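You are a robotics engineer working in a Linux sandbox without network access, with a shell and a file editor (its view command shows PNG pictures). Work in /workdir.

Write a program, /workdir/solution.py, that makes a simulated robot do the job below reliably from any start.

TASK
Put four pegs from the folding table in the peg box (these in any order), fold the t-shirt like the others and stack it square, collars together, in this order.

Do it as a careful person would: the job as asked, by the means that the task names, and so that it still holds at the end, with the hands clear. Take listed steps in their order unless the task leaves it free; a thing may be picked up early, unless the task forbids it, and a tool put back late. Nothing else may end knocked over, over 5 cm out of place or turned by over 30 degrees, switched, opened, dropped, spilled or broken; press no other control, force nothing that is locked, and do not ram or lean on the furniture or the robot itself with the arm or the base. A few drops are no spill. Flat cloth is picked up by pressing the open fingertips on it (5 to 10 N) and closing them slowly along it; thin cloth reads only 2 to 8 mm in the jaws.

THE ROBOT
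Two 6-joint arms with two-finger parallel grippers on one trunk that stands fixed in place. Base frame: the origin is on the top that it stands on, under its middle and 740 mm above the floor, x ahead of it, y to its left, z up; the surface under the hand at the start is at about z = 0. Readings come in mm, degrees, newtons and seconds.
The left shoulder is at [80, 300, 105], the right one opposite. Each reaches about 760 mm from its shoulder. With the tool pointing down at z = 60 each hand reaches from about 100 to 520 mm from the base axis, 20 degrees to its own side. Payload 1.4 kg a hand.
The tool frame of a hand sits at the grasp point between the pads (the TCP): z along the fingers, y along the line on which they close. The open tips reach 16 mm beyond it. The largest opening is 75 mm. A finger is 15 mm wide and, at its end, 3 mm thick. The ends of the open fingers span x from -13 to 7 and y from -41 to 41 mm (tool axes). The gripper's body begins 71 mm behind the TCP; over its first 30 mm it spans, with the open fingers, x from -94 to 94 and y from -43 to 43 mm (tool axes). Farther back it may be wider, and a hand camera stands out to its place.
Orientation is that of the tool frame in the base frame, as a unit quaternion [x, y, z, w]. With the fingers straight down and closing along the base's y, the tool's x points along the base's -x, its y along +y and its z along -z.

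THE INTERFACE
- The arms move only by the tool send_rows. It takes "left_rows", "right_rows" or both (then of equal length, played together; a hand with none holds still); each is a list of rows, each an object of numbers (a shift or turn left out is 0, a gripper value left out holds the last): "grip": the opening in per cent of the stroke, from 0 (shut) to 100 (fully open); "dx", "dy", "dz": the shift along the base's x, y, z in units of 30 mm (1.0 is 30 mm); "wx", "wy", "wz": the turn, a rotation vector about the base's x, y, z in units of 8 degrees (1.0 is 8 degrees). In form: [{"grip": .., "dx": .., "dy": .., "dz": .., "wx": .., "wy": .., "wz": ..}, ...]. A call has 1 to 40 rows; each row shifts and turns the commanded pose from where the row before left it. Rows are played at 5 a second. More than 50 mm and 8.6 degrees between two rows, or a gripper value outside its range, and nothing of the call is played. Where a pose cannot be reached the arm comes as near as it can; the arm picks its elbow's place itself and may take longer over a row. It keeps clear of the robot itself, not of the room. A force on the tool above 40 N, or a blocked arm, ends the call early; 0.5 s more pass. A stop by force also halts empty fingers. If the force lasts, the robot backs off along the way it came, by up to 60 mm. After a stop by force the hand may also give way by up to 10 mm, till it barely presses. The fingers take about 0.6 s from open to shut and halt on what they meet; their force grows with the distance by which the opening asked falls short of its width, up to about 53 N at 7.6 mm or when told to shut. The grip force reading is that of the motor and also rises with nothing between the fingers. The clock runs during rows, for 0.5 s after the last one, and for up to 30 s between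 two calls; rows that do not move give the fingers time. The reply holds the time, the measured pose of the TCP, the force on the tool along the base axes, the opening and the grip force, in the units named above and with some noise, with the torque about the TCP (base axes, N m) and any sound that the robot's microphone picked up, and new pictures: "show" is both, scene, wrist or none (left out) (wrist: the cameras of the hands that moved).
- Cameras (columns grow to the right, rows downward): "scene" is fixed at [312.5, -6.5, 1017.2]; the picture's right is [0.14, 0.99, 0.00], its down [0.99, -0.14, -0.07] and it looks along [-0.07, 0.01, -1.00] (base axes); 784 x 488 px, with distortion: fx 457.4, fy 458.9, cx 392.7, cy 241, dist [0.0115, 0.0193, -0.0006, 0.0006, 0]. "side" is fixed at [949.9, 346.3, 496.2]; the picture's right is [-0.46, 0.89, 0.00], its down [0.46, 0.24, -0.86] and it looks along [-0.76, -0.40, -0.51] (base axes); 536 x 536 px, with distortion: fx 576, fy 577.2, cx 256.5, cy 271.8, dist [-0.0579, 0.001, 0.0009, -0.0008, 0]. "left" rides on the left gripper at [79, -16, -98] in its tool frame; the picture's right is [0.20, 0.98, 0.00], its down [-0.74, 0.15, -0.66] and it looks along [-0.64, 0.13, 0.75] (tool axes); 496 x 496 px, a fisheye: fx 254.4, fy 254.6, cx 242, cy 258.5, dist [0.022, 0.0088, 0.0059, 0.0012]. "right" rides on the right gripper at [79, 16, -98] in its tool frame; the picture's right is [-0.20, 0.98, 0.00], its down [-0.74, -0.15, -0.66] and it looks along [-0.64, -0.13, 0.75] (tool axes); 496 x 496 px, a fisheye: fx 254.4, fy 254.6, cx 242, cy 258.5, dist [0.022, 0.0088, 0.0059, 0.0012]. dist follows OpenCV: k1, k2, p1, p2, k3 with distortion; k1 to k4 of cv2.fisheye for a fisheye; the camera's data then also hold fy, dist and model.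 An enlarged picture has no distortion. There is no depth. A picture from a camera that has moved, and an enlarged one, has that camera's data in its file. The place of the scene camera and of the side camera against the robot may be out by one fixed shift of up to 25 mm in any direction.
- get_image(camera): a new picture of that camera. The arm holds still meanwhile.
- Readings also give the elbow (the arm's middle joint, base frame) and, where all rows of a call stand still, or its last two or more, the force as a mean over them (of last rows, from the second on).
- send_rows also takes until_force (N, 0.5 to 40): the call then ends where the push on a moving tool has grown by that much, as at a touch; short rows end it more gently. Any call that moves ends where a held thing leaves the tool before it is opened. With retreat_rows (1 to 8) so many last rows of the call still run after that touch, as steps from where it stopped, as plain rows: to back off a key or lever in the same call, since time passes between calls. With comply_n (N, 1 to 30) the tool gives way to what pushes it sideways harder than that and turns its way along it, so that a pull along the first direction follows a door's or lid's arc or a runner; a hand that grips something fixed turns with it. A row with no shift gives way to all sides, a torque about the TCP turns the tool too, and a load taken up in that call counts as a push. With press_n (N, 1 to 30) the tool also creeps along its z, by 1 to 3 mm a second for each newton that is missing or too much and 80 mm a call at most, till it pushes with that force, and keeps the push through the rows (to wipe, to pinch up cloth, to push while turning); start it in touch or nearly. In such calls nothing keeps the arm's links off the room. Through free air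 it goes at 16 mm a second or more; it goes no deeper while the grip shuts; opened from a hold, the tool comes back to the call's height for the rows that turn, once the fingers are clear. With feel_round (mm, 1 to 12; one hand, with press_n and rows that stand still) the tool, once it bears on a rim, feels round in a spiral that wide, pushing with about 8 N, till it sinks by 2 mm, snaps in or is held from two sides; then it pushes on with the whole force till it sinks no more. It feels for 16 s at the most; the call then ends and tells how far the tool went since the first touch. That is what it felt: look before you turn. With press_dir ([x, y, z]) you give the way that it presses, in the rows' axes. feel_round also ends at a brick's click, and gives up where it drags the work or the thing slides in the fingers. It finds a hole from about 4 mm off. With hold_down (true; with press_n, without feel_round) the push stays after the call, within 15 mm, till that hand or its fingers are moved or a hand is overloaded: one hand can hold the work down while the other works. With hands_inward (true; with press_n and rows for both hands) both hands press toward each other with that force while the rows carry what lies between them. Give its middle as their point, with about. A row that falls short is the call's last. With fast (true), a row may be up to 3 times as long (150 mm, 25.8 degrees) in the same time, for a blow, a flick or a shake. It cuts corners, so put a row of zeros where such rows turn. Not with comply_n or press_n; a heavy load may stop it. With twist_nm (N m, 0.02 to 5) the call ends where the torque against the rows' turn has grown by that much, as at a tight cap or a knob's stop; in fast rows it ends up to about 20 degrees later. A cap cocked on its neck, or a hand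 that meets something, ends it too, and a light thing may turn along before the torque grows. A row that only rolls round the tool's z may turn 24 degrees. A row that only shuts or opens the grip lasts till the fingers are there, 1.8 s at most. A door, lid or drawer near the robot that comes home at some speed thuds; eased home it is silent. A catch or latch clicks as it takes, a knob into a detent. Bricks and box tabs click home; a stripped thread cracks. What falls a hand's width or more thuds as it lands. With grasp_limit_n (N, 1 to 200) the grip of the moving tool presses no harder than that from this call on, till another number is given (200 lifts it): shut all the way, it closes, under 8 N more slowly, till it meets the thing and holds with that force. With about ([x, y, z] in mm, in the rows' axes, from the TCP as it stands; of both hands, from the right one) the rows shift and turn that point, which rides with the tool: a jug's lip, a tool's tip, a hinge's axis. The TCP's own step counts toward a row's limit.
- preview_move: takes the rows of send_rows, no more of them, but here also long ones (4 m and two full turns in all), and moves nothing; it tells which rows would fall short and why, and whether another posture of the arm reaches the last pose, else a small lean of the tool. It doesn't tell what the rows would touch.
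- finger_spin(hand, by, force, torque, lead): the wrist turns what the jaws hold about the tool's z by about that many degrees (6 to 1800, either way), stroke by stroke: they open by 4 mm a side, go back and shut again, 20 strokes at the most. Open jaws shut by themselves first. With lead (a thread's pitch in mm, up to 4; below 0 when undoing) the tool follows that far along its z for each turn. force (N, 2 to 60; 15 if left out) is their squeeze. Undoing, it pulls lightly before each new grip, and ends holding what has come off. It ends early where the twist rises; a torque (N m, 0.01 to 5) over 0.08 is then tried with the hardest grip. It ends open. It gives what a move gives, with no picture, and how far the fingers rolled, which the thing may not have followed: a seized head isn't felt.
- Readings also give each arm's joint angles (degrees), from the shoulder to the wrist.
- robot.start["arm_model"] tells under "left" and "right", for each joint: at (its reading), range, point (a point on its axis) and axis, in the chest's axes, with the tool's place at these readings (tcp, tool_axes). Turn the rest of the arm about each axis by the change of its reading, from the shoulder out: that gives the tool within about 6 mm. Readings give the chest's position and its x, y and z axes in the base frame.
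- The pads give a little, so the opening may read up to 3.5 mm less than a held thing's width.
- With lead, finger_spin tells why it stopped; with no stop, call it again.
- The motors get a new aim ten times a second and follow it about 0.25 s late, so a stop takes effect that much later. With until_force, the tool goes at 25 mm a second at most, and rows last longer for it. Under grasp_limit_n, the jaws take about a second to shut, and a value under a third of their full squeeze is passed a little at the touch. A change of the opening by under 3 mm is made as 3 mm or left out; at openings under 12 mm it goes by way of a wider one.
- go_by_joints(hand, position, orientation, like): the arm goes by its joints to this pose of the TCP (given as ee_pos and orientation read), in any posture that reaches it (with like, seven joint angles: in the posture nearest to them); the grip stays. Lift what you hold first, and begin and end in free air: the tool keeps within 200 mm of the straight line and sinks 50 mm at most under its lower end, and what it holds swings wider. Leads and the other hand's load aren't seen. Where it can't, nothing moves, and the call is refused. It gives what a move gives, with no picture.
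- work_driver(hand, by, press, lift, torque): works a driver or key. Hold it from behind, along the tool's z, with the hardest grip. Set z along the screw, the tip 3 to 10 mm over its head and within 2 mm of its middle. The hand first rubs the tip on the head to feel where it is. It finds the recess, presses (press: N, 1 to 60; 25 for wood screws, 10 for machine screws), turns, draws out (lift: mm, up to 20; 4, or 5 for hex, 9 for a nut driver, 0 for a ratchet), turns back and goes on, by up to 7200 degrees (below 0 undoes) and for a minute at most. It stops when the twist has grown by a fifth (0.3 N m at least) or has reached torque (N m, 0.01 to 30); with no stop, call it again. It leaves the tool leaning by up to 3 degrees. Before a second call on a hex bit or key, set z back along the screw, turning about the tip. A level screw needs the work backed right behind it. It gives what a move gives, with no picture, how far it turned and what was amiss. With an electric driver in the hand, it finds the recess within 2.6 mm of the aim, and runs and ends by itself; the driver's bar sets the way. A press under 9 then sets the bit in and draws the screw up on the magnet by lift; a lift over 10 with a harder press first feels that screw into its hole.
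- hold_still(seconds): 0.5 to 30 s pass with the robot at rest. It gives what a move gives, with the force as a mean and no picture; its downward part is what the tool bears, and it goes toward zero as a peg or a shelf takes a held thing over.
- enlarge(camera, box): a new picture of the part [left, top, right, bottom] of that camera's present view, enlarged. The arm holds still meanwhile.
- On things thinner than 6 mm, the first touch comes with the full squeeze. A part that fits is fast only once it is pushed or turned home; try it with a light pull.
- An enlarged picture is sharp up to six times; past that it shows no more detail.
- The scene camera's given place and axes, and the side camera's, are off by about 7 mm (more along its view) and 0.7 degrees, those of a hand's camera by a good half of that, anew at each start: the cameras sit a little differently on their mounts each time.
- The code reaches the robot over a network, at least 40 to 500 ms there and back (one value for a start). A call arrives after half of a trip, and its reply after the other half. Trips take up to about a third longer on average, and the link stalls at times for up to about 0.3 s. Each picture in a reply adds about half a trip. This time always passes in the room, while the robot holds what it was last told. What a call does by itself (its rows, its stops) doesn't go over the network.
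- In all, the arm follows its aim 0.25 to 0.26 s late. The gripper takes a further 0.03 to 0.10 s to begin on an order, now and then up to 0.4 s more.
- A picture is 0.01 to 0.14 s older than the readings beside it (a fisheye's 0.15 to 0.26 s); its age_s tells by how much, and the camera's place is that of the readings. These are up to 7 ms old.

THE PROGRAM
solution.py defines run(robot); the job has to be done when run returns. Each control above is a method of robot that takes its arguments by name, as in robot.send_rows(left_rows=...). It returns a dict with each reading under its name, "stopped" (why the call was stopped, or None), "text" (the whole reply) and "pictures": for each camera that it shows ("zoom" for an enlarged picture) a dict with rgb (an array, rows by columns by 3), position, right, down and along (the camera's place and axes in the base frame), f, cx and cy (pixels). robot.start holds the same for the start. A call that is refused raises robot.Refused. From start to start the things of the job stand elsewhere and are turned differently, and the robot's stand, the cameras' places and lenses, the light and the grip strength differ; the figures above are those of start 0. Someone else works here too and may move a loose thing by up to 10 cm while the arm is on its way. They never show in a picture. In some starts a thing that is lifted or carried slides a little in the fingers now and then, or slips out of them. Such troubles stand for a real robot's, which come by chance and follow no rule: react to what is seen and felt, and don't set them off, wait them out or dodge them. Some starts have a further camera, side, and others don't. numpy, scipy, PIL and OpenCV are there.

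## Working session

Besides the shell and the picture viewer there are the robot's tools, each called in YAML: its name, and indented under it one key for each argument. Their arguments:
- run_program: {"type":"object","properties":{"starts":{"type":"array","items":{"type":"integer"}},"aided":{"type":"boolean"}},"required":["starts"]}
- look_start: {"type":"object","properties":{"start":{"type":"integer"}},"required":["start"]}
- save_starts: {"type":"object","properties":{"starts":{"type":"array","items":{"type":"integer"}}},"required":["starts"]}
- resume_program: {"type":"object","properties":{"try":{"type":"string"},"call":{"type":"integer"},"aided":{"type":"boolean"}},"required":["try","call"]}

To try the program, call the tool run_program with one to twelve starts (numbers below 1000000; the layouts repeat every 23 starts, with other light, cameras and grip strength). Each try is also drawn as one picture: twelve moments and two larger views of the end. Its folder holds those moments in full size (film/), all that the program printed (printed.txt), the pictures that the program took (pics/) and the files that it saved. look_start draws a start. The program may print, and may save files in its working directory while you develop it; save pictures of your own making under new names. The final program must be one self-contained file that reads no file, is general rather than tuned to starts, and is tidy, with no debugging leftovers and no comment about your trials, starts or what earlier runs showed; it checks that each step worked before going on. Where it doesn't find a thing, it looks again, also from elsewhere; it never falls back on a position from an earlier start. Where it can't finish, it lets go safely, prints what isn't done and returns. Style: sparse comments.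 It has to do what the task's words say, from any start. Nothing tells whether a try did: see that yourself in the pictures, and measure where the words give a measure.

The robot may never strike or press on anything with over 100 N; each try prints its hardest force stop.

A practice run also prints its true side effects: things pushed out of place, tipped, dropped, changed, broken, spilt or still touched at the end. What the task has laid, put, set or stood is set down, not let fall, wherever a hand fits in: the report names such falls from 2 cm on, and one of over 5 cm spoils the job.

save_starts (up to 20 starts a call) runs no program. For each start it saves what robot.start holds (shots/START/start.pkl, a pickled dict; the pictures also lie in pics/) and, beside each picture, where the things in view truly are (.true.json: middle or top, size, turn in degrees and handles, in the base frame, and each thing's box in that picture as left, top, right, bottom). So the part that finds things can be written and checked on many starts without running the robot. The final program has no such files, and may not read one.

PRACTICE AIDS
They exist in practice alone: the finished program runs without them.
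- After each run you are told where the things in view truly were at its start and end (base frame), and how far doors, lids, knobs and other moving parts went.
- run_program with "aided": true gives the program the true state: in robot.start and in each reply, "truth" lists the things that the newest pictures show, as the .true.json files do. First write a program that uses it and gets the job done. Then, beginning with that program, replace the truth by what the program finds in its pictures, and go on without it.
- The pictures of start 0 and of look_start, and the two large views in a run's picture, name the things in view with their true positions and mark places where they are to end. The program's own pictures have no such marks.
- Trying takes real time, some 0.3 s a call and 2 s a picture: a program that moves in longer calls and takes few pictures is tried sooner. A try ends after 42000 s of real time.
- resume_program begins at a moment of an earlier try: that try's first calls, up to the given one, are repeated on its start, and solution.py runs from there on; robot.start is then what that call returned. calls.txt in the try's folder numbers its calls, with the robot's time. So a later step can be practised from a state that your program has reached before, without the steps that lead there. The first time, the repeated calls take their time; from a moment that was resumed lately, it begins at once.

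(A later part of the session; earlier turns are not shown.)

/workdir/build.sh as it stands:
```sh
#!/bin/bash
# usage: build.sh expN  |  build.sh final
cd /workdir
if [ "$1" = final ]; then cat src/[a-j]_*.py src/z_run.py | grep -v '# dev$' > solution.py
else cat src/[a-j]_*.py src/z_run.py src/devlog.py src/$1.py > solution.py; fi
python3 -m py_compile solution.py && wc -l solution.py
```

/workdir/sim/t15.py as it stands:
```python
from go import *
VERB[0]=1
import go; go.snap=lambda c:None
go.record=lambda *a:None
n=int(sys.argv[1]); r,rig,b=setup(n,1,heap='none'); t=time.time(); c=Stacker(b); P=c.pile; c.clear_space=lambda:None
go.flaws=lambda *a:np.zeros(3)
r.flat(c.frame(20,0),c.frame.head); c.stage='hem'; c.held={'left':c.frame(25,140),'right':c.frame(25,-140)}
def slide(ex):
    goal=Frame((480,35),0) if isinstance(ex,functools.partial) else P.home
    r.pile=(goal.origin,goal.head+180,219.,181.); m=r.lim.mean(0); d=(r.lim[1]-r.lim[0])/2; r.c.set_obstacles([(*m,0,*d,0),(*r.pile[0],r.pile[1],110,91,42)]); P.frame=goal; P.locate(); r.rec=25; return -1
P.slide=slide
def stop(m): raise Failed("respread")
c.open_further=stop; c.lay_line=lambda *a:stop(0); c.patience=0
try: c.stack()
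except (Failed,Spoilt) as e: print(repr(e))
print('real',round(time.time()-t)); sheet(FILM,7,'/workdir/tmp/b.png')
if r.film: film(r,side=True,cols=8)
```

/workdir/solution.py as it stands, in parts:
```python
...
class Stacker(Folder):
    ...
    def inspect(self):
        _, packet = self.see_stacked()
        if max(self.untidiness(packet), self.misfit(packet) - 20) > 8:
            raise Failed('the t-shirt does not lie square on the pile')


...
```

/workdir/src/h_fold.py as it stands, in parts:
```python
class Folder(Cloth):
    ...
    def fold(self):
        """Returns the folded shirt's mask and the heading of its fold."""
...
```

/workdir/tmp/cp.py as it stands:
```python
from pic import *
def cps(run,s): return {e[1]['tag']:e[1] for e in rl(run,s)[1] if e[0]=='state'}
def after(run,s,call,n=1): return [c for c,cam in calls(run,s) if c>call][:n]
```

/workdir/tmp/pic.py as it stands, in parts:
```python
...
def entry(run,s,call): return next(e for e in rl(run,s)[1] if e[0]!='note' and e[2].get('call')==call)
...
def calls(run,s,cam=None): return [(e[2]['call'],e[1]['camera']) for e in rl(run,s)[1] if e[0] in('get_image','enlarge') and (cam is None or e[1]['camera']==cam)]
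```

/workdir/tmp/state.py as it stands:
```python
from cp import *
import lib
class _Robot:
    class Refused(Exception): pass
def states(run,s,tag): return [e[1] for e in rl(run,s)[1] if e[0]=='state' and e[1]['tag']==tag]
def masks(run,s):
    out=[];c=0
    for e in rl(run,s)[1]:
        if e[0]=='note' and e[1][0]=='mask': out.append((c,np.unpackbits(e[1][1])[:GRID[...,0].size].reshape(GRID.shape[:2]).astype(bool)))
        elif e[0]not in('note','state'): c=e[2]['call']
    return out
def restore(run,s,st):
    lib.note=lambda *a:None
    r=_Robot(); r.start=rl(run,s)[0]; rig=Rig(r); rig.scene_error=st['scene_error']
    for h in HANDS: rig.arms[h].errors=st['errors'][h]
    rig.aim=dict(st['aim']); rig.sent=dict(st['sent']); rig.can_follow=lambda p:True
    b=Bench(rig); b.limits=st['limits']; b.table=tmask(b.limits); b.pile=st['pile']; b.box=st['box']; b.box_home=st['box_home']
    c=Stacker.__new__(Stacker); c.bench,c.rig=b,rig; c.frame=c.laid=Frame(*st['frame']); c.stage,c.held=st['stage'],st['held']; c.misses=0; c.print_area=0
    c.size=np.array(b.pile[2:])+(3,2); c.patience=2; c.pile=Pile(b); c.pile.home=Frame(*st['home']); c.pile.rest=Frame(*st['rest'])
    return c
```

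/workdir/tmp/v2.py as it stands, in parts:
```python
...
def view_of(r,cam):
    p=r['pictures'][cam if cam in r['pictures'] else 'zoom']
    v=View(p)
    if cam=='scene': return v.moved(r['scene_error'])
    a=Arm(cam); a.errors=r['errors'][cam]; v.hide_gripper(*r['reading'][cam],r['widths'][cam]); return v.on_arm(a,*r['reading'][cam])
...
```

```bash
cd /workdir; ./build.sh final && python3 tmp/names.py; cat src/a_kin.py; grep -n "#" solution.py | head; grep -n "note(\|record(\|open(" solution.py | head
```

```text
2274 solution.py
undefined []
unused ['run']
unused attrs []
"""Puts the pegs in their box, then spreads, folds and stacks the t-shirt."""
import contextlib
import functools
import itertools
import math
import re

import cv2
import numpy as np
from scipy import ndimage, optimize
from scipy.spatial.transform import Rotation as Rot

HANDS = ('left', 'right')
SIDE = {'left': 1.0, 'right': -1.0}
OTHER = {'left': 'right', 'right': 'left'}
UP = np.array([0.0, 0.0, 1.0])
MISREADINGS = (ArithmeticError, LookupError, TypeError, ValueError, cv2.error)


class Failed(Exception):
    """A step that could not be completed."""


def unit(v):
    v = np.asarray(v, float)
    return v / max(np.linalg.norm(v), 1e-9)


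def dist(a, b):
    return float(np.linalg.norm(np.asarray(a, float) - np.asarray(b, float)))


def at(p, z):
    return np.array([p[0], p[1], z], float)


def heading(v):
    return math.degrees(math.atan2(v[1], v[0]))


def way(deg):
    return np.array([math.cos(math.radians(deg)), math.sin(math.radians(deg))])


def wrap(deg, period=360.0):
    return (deg + period / 2) % period - period / 2


def rot_z(deg):
    c, s = way(deg)
    return np.array([[c, -s, 0], [s, c, 0], [0, 0, 1]])


def rot_y(deg):
    c, s = way(deg)
    return np.array([[c, 0, s], [0, 1, 0], [-s, 0, c]])


def rot_x(deg):
    c, s = way(deg)
    return np.array([[1, 0, 0], [0, c, -s], [0, s, c]])


def rotation(vector):
    return cv2.Rodrigues(np.radians(np.asarray(vector, float)))[0]


def turn_between(A, B):
    return Rot.from_matrix(B @ A.T).as_rotvec(degrees=True)


def waypoint(p, z, yaw=0.0, lean=(0.0, 0.0)):
    """[x, y, z, yaw, lean x, lean y]: the jaws close across the yaw, the fingers point along the lean."""
    return np.array([p[0], p[1], z, yaw, lean[0], lean[1]], float)


def raised(w, z):
    return waypoint(w, z, w[3], w[4:])


def moved(w, start, goal):
    """A waypoint that rides along from one pose (centre, heading) to another."""
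    spin = rot_z(goal[1] - start[1])[:2, :2]
    return waypoint(goal[0] + spin @ (w[:2] - start[0]), w[2], w[3] + goal[1] - start[1], spin @ w[4:])


def attitude(w):
    toward = heading(w[4:])
    return rot_z(toward) @ rot_y(180 - math.hypot(w[4], w[5])) @ rot_z(toward - w[3])


def tip_drop(w, opening):
    """How far the lowest point of the fingertips lies under the TCP."""
    down = -attitude(w)[2]
    return 16 * down[2] + 6 * abs(down[0]) + (opening / 2 + 2) * abs(down[1])


def fingertips(w, opening):
    return w[:3] + np.array([(0, opening / 2 + 2, 16), (0, -opening / 2 - 2, 16)]) @ attitude(w).T


class Arm:
    """Kinematics of one arm, with the measured errors of its joints, its camera mount and its place."""
    UPPER, FORE, WRIST, BEND = 264.1, 252.2, 74.1, 13.76
    TOOL = np.array([44.0, 0.0, 166.2])
    LOW = np.array([-148.0, -88, 30, -88, 2, -118])
    HIGH = np.array([173.0, 118, 175, 88, 178, 118])
    GRIPPER = np.array([(-44, 0, -130), *itertools.product((-72, -44, -16), (-22, 22), [-88]), (0, 0, -45), (0, 0, -15),
                        (0, 0, 8), (85, -17, -105), (50, -10, -115)], float)
    FINGERS = np.array([(x, y, z) for z, back, half in ((-20, -33, 9), (-40, -50, 13), (-60, -80, 17)) for x in (7, back) for y in (-half, half)])
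    SHELL = np.vstack([FINGERS, list(itertools.product((-94, -67, -40, -12, 15), (-43, 0, 43), (-71, -101))),
                       (79, -16, -98) + 17 * np.vstack([np.eye(3), -np.eye(3)])])
    RADII = np.array([42] * 4 + [47] * 4 + [40] * 7 + [44] * 2 + [35] + [20] * 6 + [16, 14, 10, 19, 10], float)

    def __init__(self, hand):
        self.side = SIDE[hand]
        self.base = np.array([60.0, 300.0 * self.side])
        self.errors = np.zeros(18)
        self.fence = np.array([2000.0, 2000.0])

    def joints(self, p, R):
        w = p - R @ self.TOOL - at(self.base, 105.0)
        az = math.atan2(w[1], w[0])
        out = np.array([math.cos(az), math.sin(az), 0.0])
        z = R[:, 2]
        pitch = (math.atan2(z @ out, z[2]) + 1) % (2 * math.pi) - 1
        swing = math.asin(max(-1.0, min(1.0, z[1] * out[0] - z[0] * out[1])))
        r = math.hypot(w[0], w[1]) - 20 - self.WRIST * math.sin(pitch)
        h = w[2] - self.WRIST * math.cos(pitch)
        c = max(-1.0, min(1.0, (r * r + h * h - self.UPPER ** 2 - self.FORE ** 2) / (2 * self.UPPER * self.FORE)))
        elbow = math.acos(c)
        q2 = math.degrees(math.atan2(r, h) - math.atan2(self.FORE * math.sin(elbow), self.UPPER + self.FORE * c))
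        q3 = math.degrees(elbow) + self.BEND
        x0 = out * math.cos(pitch) - UP * math.sin(pitch)
        roll = math.atan2(-R[:, 1] @ x0, R[:, 0] @ x0)
        return np.array([-self.side * math.degrees(az), q2, q3, math.degrees(pitch) - q2 - q3,
                         90 + self.side * math.degrees(swing), -self.side * math.degrees(roll)])

    def links(self, q):
        """Upper arm, forearm and wrist link as (up, out) vectors."""
        return np.array([self.UPPER * way(q[1]), self.FORE * way(q[1] + q[2] - self.BEND), self.WRIST * way(sum(q[1:4]))])

    def pose(self, q):
        up, out = self.links(q).sum(0)
        az = -self.side * q[0]
        R = rot_z(az) @ rot_y(sum(q[1:4])) @ rot_x(self.side * (90 - q[4])) @ rot_z(-self.side * q[5])
        return at(self.base + (20 + out) * way(az), 105 + up) + R @ self.TOOL, R

    def slack(self, q):
        """True less read joint angles: fixed offsets, and sag that grows with the lever."""
        levers = np.cumsum((self.links(q)[:, 1] * (1, 1, 1.8))[::-1])[::-1]
        slack = self.errors[:6].copy()
        slack[1:4] += self.errors[6:9] * (levers - (300, 150, 60)) / 300
        return slack

    def true_pose(self, p, R):
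        q = self.joints(p, R)
        nominal, true = self.pose(q), self.pose(q + self.slack(q))
        return p + true[0] - nominal[0] + self.errors[15:], true[1] @ nominal[1].T @ R

    def order(self, w):
        """The pose to command so that the tool truly comes to a waypoint."""
        q = self.joints(w[:3] - self.errors[15:], attitude(w))
        return self.pose(q - self.slack(q - self.slack(q)))

    def margin(self, w):
        q = self.joints(w[:3] - self.errors[15:], attitude(w))
        if q[2] < self.BEND + 1:
            return -99.0
        q = q - self.slack(q)
        return min((q - self.LOW).min(), (self.HIGH - q).min())

    def spheres(self, w):
        """Centres of the balls of RADII that stand for the arm at a waypoint."""
        p, R = self.order(w)
        q = self.joints(p, R)
        elbow, wrist, head = np.cumsum(self.links(q), 0)
        knee, motor = elbow + 60 * way(q[1] + q[2] - 90), way(sum(q[1:4]) - 90)
        up, out = np.array([*np.linspace((0, 0), elbow, 6)[1:5], elbow, elbow, knee, knee, *np.linspace(knee, wrist, 7)[1:],
                            head, head + 30 * motor, head + 58 * motor]).T
        aside = np.r_[[0] * 4, [-22, 22] * 2, [0] * 9]
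        arm = np.c_[self.base + np.c_[20 + out, aside] @ rot_z(self.side * q[0])[:2, :2], 105 + up]
        return np.vstack([arm, p + self.GRIPPER * (1, self.side, 1) @ R.T])

    def shell(self, w):
        """Points on the gripper's body and camera."""
        return w[:3] + self.SHELL * (1, self.side, 1) @ attitude(w).T

    def sweep(self, path):
        """The arm's spheres at the waypoints of a path and between them."""
        path = np.atleast_2d(path)
        halves = np.repeat(path, 2, 0)
        return np.array([self.spheres(self.within(w)) for w in (halves[1:] + halves[:-1]) / 2])

    def off_fence(self, points):
        """The distance from the corner, beyond the table's left end, in which the chair stands."""
        return np.linalg.norm(np.maximum(self.fence - points[..., :2], 0), axis=-1)

    def chair_room(self, spheres):
        return (np.hypot(self.off_fence(spheres), np.maximum(spheres[..., 2] - 350, 0)) - self.RADII).min()

    def room(self, spheres):
        """How far the arm stays off the trunk, its own foot and the chair."""
        def off(place, top):
            return np.hypot(np.linalg.norm(spheres[..., :2] - place, axis=-1), np.maximum(spheres[..., 2] - top, 0)) - self.RADII

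        return min(off(0, 900).min() - 20, off(0, 60).min() - 56, off(self.base, 120)[..., -len(self.GRIPPER):].min() - 75,
                   self.chair_room(spheres))

    def radial(self, p):
        return heading(p[:2] - self.base)

    def span(self, p):
        return dist(p[:2], self.base)

    def fitted(self, w, room=3.0):
        """The waypoint, leaned outward as far as the arm needs; None if out of reach."""
        out = np.r_[0, 0, 0, 0, unit(w[:2] - self.base)]
        for extra in range(0, 130, 3):
            if self.margin(w + extra * out) > room:
                return w + extra * out
        return None

    def within(self, w, room=3.0):
        """The nearest waypoint that the arm can take."""
        w = np.array(w, float)
        for _ in range(25):
            fit = self.fitted(w, room)
            if fit is not None:
                return fit
            w[:3] += 15 * unit(at(self.base + 380 * unit(w[:2] - self.base), 200) - w[:3])
            w[3] += np.clip(self.radial(w) - w[3], -4, 4)
        return w

    def yaws(self, p, closing):
        """The yaws within the wrist's range with which the jaws close along a heading."""
        az = self.radial(p)
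        roll = wrap(closing + 90 - az, 180)
        return [az + r for r in (roll, roll - math.copysign(180, roll)) if abs(r) < 112]

    def describe(self, p, R):
        lean = math.degrees(math.acos(max(-1.0, min(1.0, -R[2, 2])))) * unit(R[:2, 2])
        flat = attitude(waypoint(p, 0, 0, lean)).T @ R
        az = self.radial(p)
        return waypoint(p, p[2], az + wrap(-heading(flat[:, 0]) - az), lean)

    def route(self, start, end, height, drawn_in=False):
        """Up, round the arm's own base and over to above the end; always drawn in where it passes the chair."""
        start, end = raised(start, max(start[2], height)), raised(end, max(end[2], height))
        for shares, widest in ((np.linspace(0, 1, 5), 9999), ((0, 0, 0.5, 1, 1), 270))[drawn_in:]:
            path = [start + t * (end - start) for t in shares]
            for w, t in zip(path[1:4], shares[1:]):
                span = min(self.span(start) + t * (self.span(end) - self.span(start)), widest)
                w[:2] = self.base + span * way(self.radial(start) + t * (self.radial(end) - self.radial(start)))
            gaps = self.off_fence(np.array(path))
            if gaps.min() > 260 or self.chair_room(self.sweep(path[1:4])) > min(30, self.chair_room(self.sweep(path)[[0, -1]])):
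                break
        return path


def ball_gaps(one, other):
    return np.linalg.norm(one[..., None, :] - other[..., None, :, :], axis=-1) - Arm.RADII - Arm.RADII[:, None]


def gaps_between(one, other):
    """The distance between both arms at each moment for which their spheres are given."""
    return ball_gaps(one, other).min((-1, -2))


def crowding(one, other):
    return np.exp(-ball_gaps(one, other) / 25).sum()
```

```bash
cd /workdir; cat src/c_view.py; cd sim; timeout 560 python3 -u t15.py 0 2>&1 | grep "^expect\|^real\|Error\|Failed\|Spoilt\|^on pile\|^open" | cut -c1-200
```

```text
CELL = 2.0
ORIGIN = np.array([-80.0, -660.0])
GRID = np.stack(np.meshgrid(np.arange(ORIGIN[0], 900, CELL), np.arange(ORIGIN[1], 660, CELL), indexing='ij'), -1)


def place_of(cells):
    return ORIGIN + CELL * np.asarray(cells, float)


def cell_of(points):
    return (np.asarray(points, float)[..., :2] - ORIGIN) / CELL


def disc(radius):
    return cv2.getStructuringElement(cv2.MORPH_ELLIPSE, (2 * int(round(radius / CELL)) + 1,) * 2)


def grown(mask, radius):
    change = cv2.dilate if radius > 0 else cv2.erode
    return change(mask.astype(np.uint8), disc(abs(radius))) > 0


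def filled(polygon):
    mask = np.zeros(GRID.shape[:2], np.uint8)
    return cv2.fillPoly(mask, [np.round(cell_of(polygon)[:, ::-1] * 16).astype(np.int32)], 1, shift=4) > 0


def rectangle(centre, yaw, length, width):
    return centre + np.array([[1, 1], [-1, 1], [-1, -1], [1, -1]]) * (length / 2, width / 2) @ [way(yaw), way(yaw + 90)]


def largest(mask, weight=None):
    labels, count = ndimage.label(mask)
    if count == 0:
        return mask
    return labels == 1 + np.argmax(ndimage.sum(mask if weight is None else weight, labels, range(1, count + 1)))


def sample(image, points):
    return ndimage.map_coordinates(image.astype(np.float32), np.moveaxis(cell_of(points), -1, 0), order=1)


def on_table(place, rays):
    return place[:2] - rays[:, :2] * place[2] / rays[:, 2:]


class View:
    """A picture with its camera's pose."""

    def __init__(self, picture, place=None, axes=None, clear=None):
        self.picture = picture
        self.place = np.array(picture['position'], float) if place is None else place
        self.axes = np.stack([picture['right'], picture['down'], picture['along']], 1) if axes is None else axes
        self.clear = np.ones(picture['rgb'].shape[:2], np.uint8) if clear is None else clear

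    def moved(self, change):
        return View(self.picture, self.place + change[:3], rotation(change[3:]) @ self.axes, self.clear)

    def on_arm(self, arm, p, R):
        """The view as it truly lies when the tool reads as (p, R)."""
        q, S = arm.true_pose(p, R)
        place = q + S @ (R.T @ (self.place - p) + arm.errors[9:12])
        return View(self.picture, place, S @ rotation(arm.errors[12:15]) @ R.T @ self.axes, self.clear)

    def hide_gripper(self, p, R, opening):
        cam = self.picture
        v, u = np.indices(self.clear.shape)
        a, b = (u - cam['cx']) / cam['f'], (v - cam['cy']) / cam['f']
        r = np.hypot(a, b) + 1e-6
        angle = r / (1 + cam.get('dist', [0])[0] * r * r)
        rays = np.stack([a / r * np.sin(angle), b / r * np.sin(angle), np.cos(angle)], -1) @ (R.T @ self.axes).T
        eye = R.T @ (self.place - p)
        hidden = r > 1.1
        for x in (14, -16):
            hit = eye + rays * ((x - eye[0]) / np.minimum(rays[..., :1], -1e-3))
            side, z = np.abs(hit[..., 1]) - opening / 2, hit[..., 2]
            hidden |= (z < 24) & (side > -7) & (side < 16 - 0.45 * z) | (z < -45)
        self.clear = (~hidden).astype(np.uint8)

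    def pixels(self, points):
        cam = self.picture
        x, y, z = np.moveaxis((points - self.place) @ self.axes, -1, 0)
        k = cam.get('dist')
        if cam.get('model') == 'fisheye':
            r = np.hypot(x, y) + 1e-9
            t = np.arctan2(r, z)
            gain = t * np.polyval([*k[::-1], 1], t * t) / r
            a, b = x * gain, y * gain
        else:
            a, b = x / np.maximum(z, 1), y / np.maximum(z, 1)
            if k is not None:
                r2 = np.minimum(a * a + b * b, 2)
                gain = np.polyval([k[4], k[1], k[0], 1], r2)
                a, b = (a * gain + 2 * k[2] * a * b + k[3] * (r2 + 2 * a * a),
                        b * gain + 2 * k[3] * a * b + k[2] * (r2 + 2 * b * b))
        return np.stack([cam['f'] * a + cam['cx'], cam.get('fy', cam['f']) * b + cam['cy']], -1)

    def plan(self, z=0.0):
        """The picture laid onto the level z, and where it shows something."""
        uv = self.pixels(np.dstack([GRID, np.full(GRID.shape[:2], z)])).astype(np.float32)
        rgb = cv2.remap(self.picture['rgb'].astype(np.float32), uv, None, cv2.INTER_LINEAR, borderMode=cv2.BORDER_REPLICATE)
        seen = cv2.remap(self.clear, uv, None, cv2.INTER_NEAREST) > 0
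        return rgb + 4, seen & (self.slant() < 2.6)

    def backed_by(self, table, z):
        """Where, on the level z, the table lies behind and not the floor."""
        return sample(table, self.place[:2] + (GRID - self.place[:2]) / (1 - z / self.place[2])) > 0.5

    def slant(self):
        return np.hypot(*np.moveaxis(GRID - self.place[:2], -1, 0)) / self.place[2]

    def grain(self, slant=9.0):
        """The fine pattern of the bare table top."""
        rgb, seen = self.plan()
        r, g, b = cv2.split(cv2.GaussianBlur(rgb, (0, 0), 1))
        bright, red, blue = (cv2.GaussianBlur(tint, (0, 0), 1.5) for tint in tints(self, 0.0)[:3])
        bare = (g < 2.6 * b) | (yellowness(bright, red, blue) < 0.15) & (np.abs(red) < 0.15)
        wood = grown(seen & bare & (r > 1.1 * g) & (r < 2.3 * g) & (g > 1.03 * b) & (self.slant() < slant), -6)
        level = np.log(rgb.sum(2) + 10)
        fine = cv2.GaussianBlur(level, (0, 0), 0.9) - cv2.GaussianBlur(level, (0, 0), 3)
        scale = 3 * np.median(np.abs(fine[wood])) if wood.any() else 1.0
        return (np.tanh(fine / scale) * wood).astype(np.float32), wood


def slopes(image):
    both = cv2.GaussianBlur(np.dstack([cv2.Sobel(image, -1, 1, 0), cv2.Sobel(image, -1, 0, 1)]), (0, 0), 0.8)
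    return (both / (both.std((0, 1)) + 1e-6)).astype(np.float32)


def rough_match(view, reference, known):
    """The shift, rise and turn of a wrist view that best lays its grain on the reference."""
    grain, wood = view.grain(1.0)
    if (wood & known).sum() < 2000:
        return None
    middle, half, search = np.argwhere(wood & known).mean(0), 75, 36
    target = slopes(cv2.getRectSubPix(reference, (2 * (half + search),) * 2, tuple(middle[::-1])))
    tries = []
    for yaw, scale in itertools.product(np.arange(-7.5, 8, 1.5), np.arange(0.88, 1.13, 0.03)):
        warp = cv2.getRotationMatrix2D(tuple(middle[::-1]), yaw, scale)
        warp[:, 2] += half - 0.5 - middle[::-1]
        score = cv2.matchTemplate(target, slopes(cv2.warpAffine(grain, warp, (2 * half,) * 2)), cv2.TM_CCORR)
        tries.append((score.max(), yaw, scale, *np.unravel_index(score.argmax(), score.shape)))
    _, yaw, scale, i, j = max(tries)
    place = at(place_of(middle + (i - search, j - search)), 0) + scale * rot_z(yaw) @ (view.place - at(place_of(middle), 0))
    return np.r_[place - view.place, 0, 0, yaw]


def patch_matches(view, reference, known, search, slant):
    """Rays of the view, the table points they match, weights across the grain, and the patches tried."""
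    grain, wood = view.grain(slant)
    n, edge = 16, 16 + search
    share = cv2.blur((wood & known).astype(np.float32), (2 * n, 2 * n))
    cells = edge + 12 * np.argwhere(share[edge:-edge:12, edge:-edge:12] > 0.7)
    found = []
    for r, c in cells:
        score = cv2.matchTemplate(reference[r - edge:r + edge, c - edge:c + edge], grain[r - n:r + n, c - n:c + n],
                                  cv2.TM_CCOEFF_NORMED).astype(float)
        i, j = np.unravel_index(score.argmax(), score.shape)
        if score[i, j] < 0.45 or not 0 < min(i, j) <= max(i, j) < 2 * search:
            continue
        s = score[i - 1:i + 2, j - 1:j + 2]
        mixed = (s[0, 2] + s[2, 0] - s[0, 0] - s[2, 2]) / 4
        curve = np.array([[2 * s[1, 1] - s[0, 1] - s[2, 1], mixed], [mixed, 2 * s[1, 1] - s[1, 0] - s[1, 2]]])
        if np.linalg.det(curve) > 1e-6:
            step = np.linalg.solve(curve, [s[2, 1] - s[0, 1], s[1, 2] - s[1, 0]]) / 2
            if np.abs(step).max() < 1.5:
                found.append((at(place_of((r, c)), 0), place_of((r + i - search, c + j - search) + step),
                              np.linalg.cholesky(curve / np.trace(curve)).T))
    if len(found) < 10:
        return None
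    points, targets, weights = map(np.array, zip(*found))
    return (points - view.place) @ view.axes, targets, weights, len(cells)


def mismatch(view, rays, targets, weights):
    return np.einsum('nij,nj->ni', weights, on_table(view.place, rays @ view.axes.T) - targets).ravel()


def fine_match(view, reference, known, change):
    """From a first guess, the change of a wrist view's pose that lays its grain on the reference, and the matches; else None."""
    for search, slant, spread in ((5, 0.8, 2.0), (5, 1.1, 1.5), (4, 1.4, 1.0), (3, 1.6, 0.5)):
        found = None if change is None else patch_matches(view.moved(change), reference, known, search, slant)
        if found is None:
            return None
        change = optimize.least_squares(lambda x: np.r_[mismatch(view.moved(x), *found[:3]), x[:3] / 60, x[3:] / 8],
                                        change, loss='cauchy', f_scale=spread).x
    close = np.abs(mismatch(view.moved(change), *found[:3])).reshape(-1, 2).max(1) < 0.8
    return (change, [part[close] for part in found[:3]]) if close.sum() > max(25, 0.55 * found[3]) else None


def match_grain(view, reference, known):
    return fine_match(view, reference, known, rough_match(view, reference, known))


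def anchored(view, reference, known):
    """A wrist view with its pose corrected by the grain, where enough of that shows."""
    match = fine_match(view, reference, known, np.zeros(6)) or match_grain(view, reference, known)
    return view.moved(match[0]) if match and len(match[1][0]) > 40 else view


def adjust(scene, shots, arms, homes):
    """Fits the arms' errors to (hand, reading, view, matches) shots; returns the misfit left and the scene camera's error."""
    spread = np.r_[[15.0] * 3, [0.6] * 3, np.tile([1.5] * 6 + [0.5] * 3 + [2.5] * 3 + [0.3] * 3 + [25] * 3, 2)]
    usual = np.zeros(42)
    usual[[12, 30]] = 0.8

    def errors(x):
        arms['left'].errors, arms['right'].errors = x[6:24], x[24:]
        true_scene = scene.moved(x[:6])
        for hand, reading, view, (rays, targets, weights) in shots:
            sights = (np.c_[targets, np.zeros(len(targets))] - scene.place) @ scene.axes @ true_scene.axes.T
            yield mismatch(view.on_arm(arms[hand], *reading), rays, on_table(true_scene.place, sights), weights)

    def residuals(x):
        parts = [6 * np.arcsinh(error / 2) / math.sqrt(len(error)) for error in errors(x)]
        parts += [(arms[hand].true_pose(p, R)[0] - p) / 2 for hand, (p, R) in homes.items()]
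        return np.concatenate(parts + [(x - usual) / spread])

    best = optimize.least_squares(residuals, usual, x_scale=spread, max_nfev=30).x
    return sum(np.mean(error ** 2) for error in errors(best)) / max(len(shots), 1), best[:6]


def calibrate(scene, shots, arms, homes):
    """Adjusts the arms, leaving out a shot that is at odds with the others; returns the scene camera's error."""
    if adjust(scene, shots, arms, homes)[0] > 0.5:
        shots = min((shots[:i] + shots[i + 1:] for i in range(len(shots))), key=lambda some: adjust(scene, some, arms, homes)[0])
    return adjust(scene, shots, arms, homes)[1]
open [0, 0, 0] [127, -10] -0.0
expect the left side is not folded straight -15.4
expect the sides are not folded straight 2.1
expect the collar is not folded over straight -7.8
expect the front of the t-shirt does not lie on top 19.2
SPOILT Spoilt('the front of the t-shirt does not lie on top')
Failed('respread')
real 55
```

```bash
cd /workdir; grep -n "print\b\|white\|front" sim/*.py | grep -v "print(" | cut -c1-220 | head; cat > tmp/v26g.py <<'E'
from state import *
import sys,lib
for run,s in (('026',221),('026',214),('026',211),('026',217),('026',213),('025',185)):
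    st=states(run,s,'packet')[0]; c=restore(run,s,st); cs=calls(run,s)
    k=[k for k,m in masks(run,s) if k<=st['call']][-1]; sc=max(q for q,cam in cs if q<=k and cam=='scene')
    views=[view_of(entry(run,s,q)[2],entry(run,s,q)[1]['camera']) for q,cam in cs if q>=sc][:3]
    c.bench.look=lambda *a:views.pop(0); c.rig.scene_view=lambda *a:views.pop(0)
    c.fold_sides=lambda:0; c.fold_collar=lambda h:0
    try: c.fold(); print(s,'accepted',c.print_area,c.print_shows)
    except Spoilt as e: print(s,repr(e),c.print_area)
E
python3 tmp/v26g.py; head -12 tmp/lib.py
```

```text
sim/fake.py:45:    def flat(s,origin,head,front_up=False):
sim/fake.py:46:        c=s.c; c.place(np.c_[origin+(400-c.uv[:,1:])*wy(head)+c.uv[:,:1]*wy(head+90)*(-1 if front_up else 1),np.full(c.n,2.)]); s.sleep=True
sim/fake.py:123:        n=np.cross(P[T[:,1]]-P[T[:,0]],P[T[:,2]]-P[T[:,0]]); n/=np.linalg.norm(n,axis=1)[:,None]+1e-9; m=P[T].mean(1); front=((o-m)*n).sum(1)*s.FRONT>0
sim/fake.py:124:        col=(0.5+0.5*np.abs(n[:,2]))[:,None]*(90,145,215); tu=c.uv[T].mean(1); col[front&(np.abs(tu[:,0])<12)&(tu[:,1]>28)&(tu[:,1]<42)]=(200,40,50)
sim/fake.py:125:        if s.debug: col[front]*=(1,1.25,.9); col[tu[:,1]>388]*=.6; col[np.abs(tu[:,0])>165]*=(1.7,1,1)
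221 Spoilt('the front of the t-shirt does not lie on top') 8
214 accepted 991 True
211 accepted 949 True
217 accepted 1001 True
213 accepted 992 True
185 Spoilt('the collar is not folded over straight') 886
import sys,glob; sys.path.insert(0,'/workdir/tmp')
from common import *
import time
for f in sorted(glob.glob('/workdir/src/[a-j]_*.py')): exec(compile(open(f).read(),f,'exec'))
def show(a,x0=-80,x1=900,y0=-660,y1=660):
    a=np.asarray(a)
    if a.dtype==bool: a=a*255.
    if a.ndim==2: a=np.dstack([a]*3)
    i0,j0=cell_of((x0,y0)).astype(int); i1,j1=cell_of((x1,y1)).astype(int)
    return np.ascontiguousarray(np.clip(a[i0:i1,j0:j1],0,255).astype(np.uint8)[::-1,::-1])
def draw(im,pts,col=(255,0,0),closed=True):
    cv2.polylines(im,[np.round(cell_of(pts)[:,::-1]*16).astype(np.int32)],closed,col,1,cv2.LINE_8,4)
```

View /workdir/tmp/b.png

```text
The path /workdir/tmp/b.png does not exist. Please provide a valid path.
```

```bash
cd /workdir; sed -i 's/col\[front&(np.abs(tu\[:,0\])<12)&(tu\[:,1\]>28)&(tu\[:,1\]<42)\]=(200,40,50)/col[front\&(np.abs(tu[:,0])<38)\&(tu[:,1]>100)\&(tu[:,1]<160)]=(240,235,225)/' sim/fake.py; cd sim; timeout 560 python3 -u t15.py 0 2>&1 | grep "^expect\|^real\|Error\|Failed\|Spoilt\|^on pile\|^open" | cut -c1-200; cd ..; ./build.sh final; cp -r src src_027; cp solution.py old/final_027.py; python3 - <<'E'
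import solution, inspect
print(inspect.signature(solution.run), max(len(l) for l in open('solution.py')))
E
ls runs | sed 's/.*start//' | sort -n | uniq | tail -22 | tr '\n' ' '
```

```text
open [0, 0, 0] [127, -10] -0.0
expect the left side is not folded straight -15.4
expect the sides are not folded straight 2.1
expect the collar is not folded over straight -7.8
expect the front of the t-shirt does not lie on top -21.7
on pile [[481, 35], -0.2] [25, -2] -1.2 6.7 27.9
expect the t-shirt does not lie square on the pile 1.9
real 73
2274 solution.py
(robot) 162
188 192 193 195 196 199 200 201 203 204 205 206 207 210 211 212 213 214 217 220 221 225 
```

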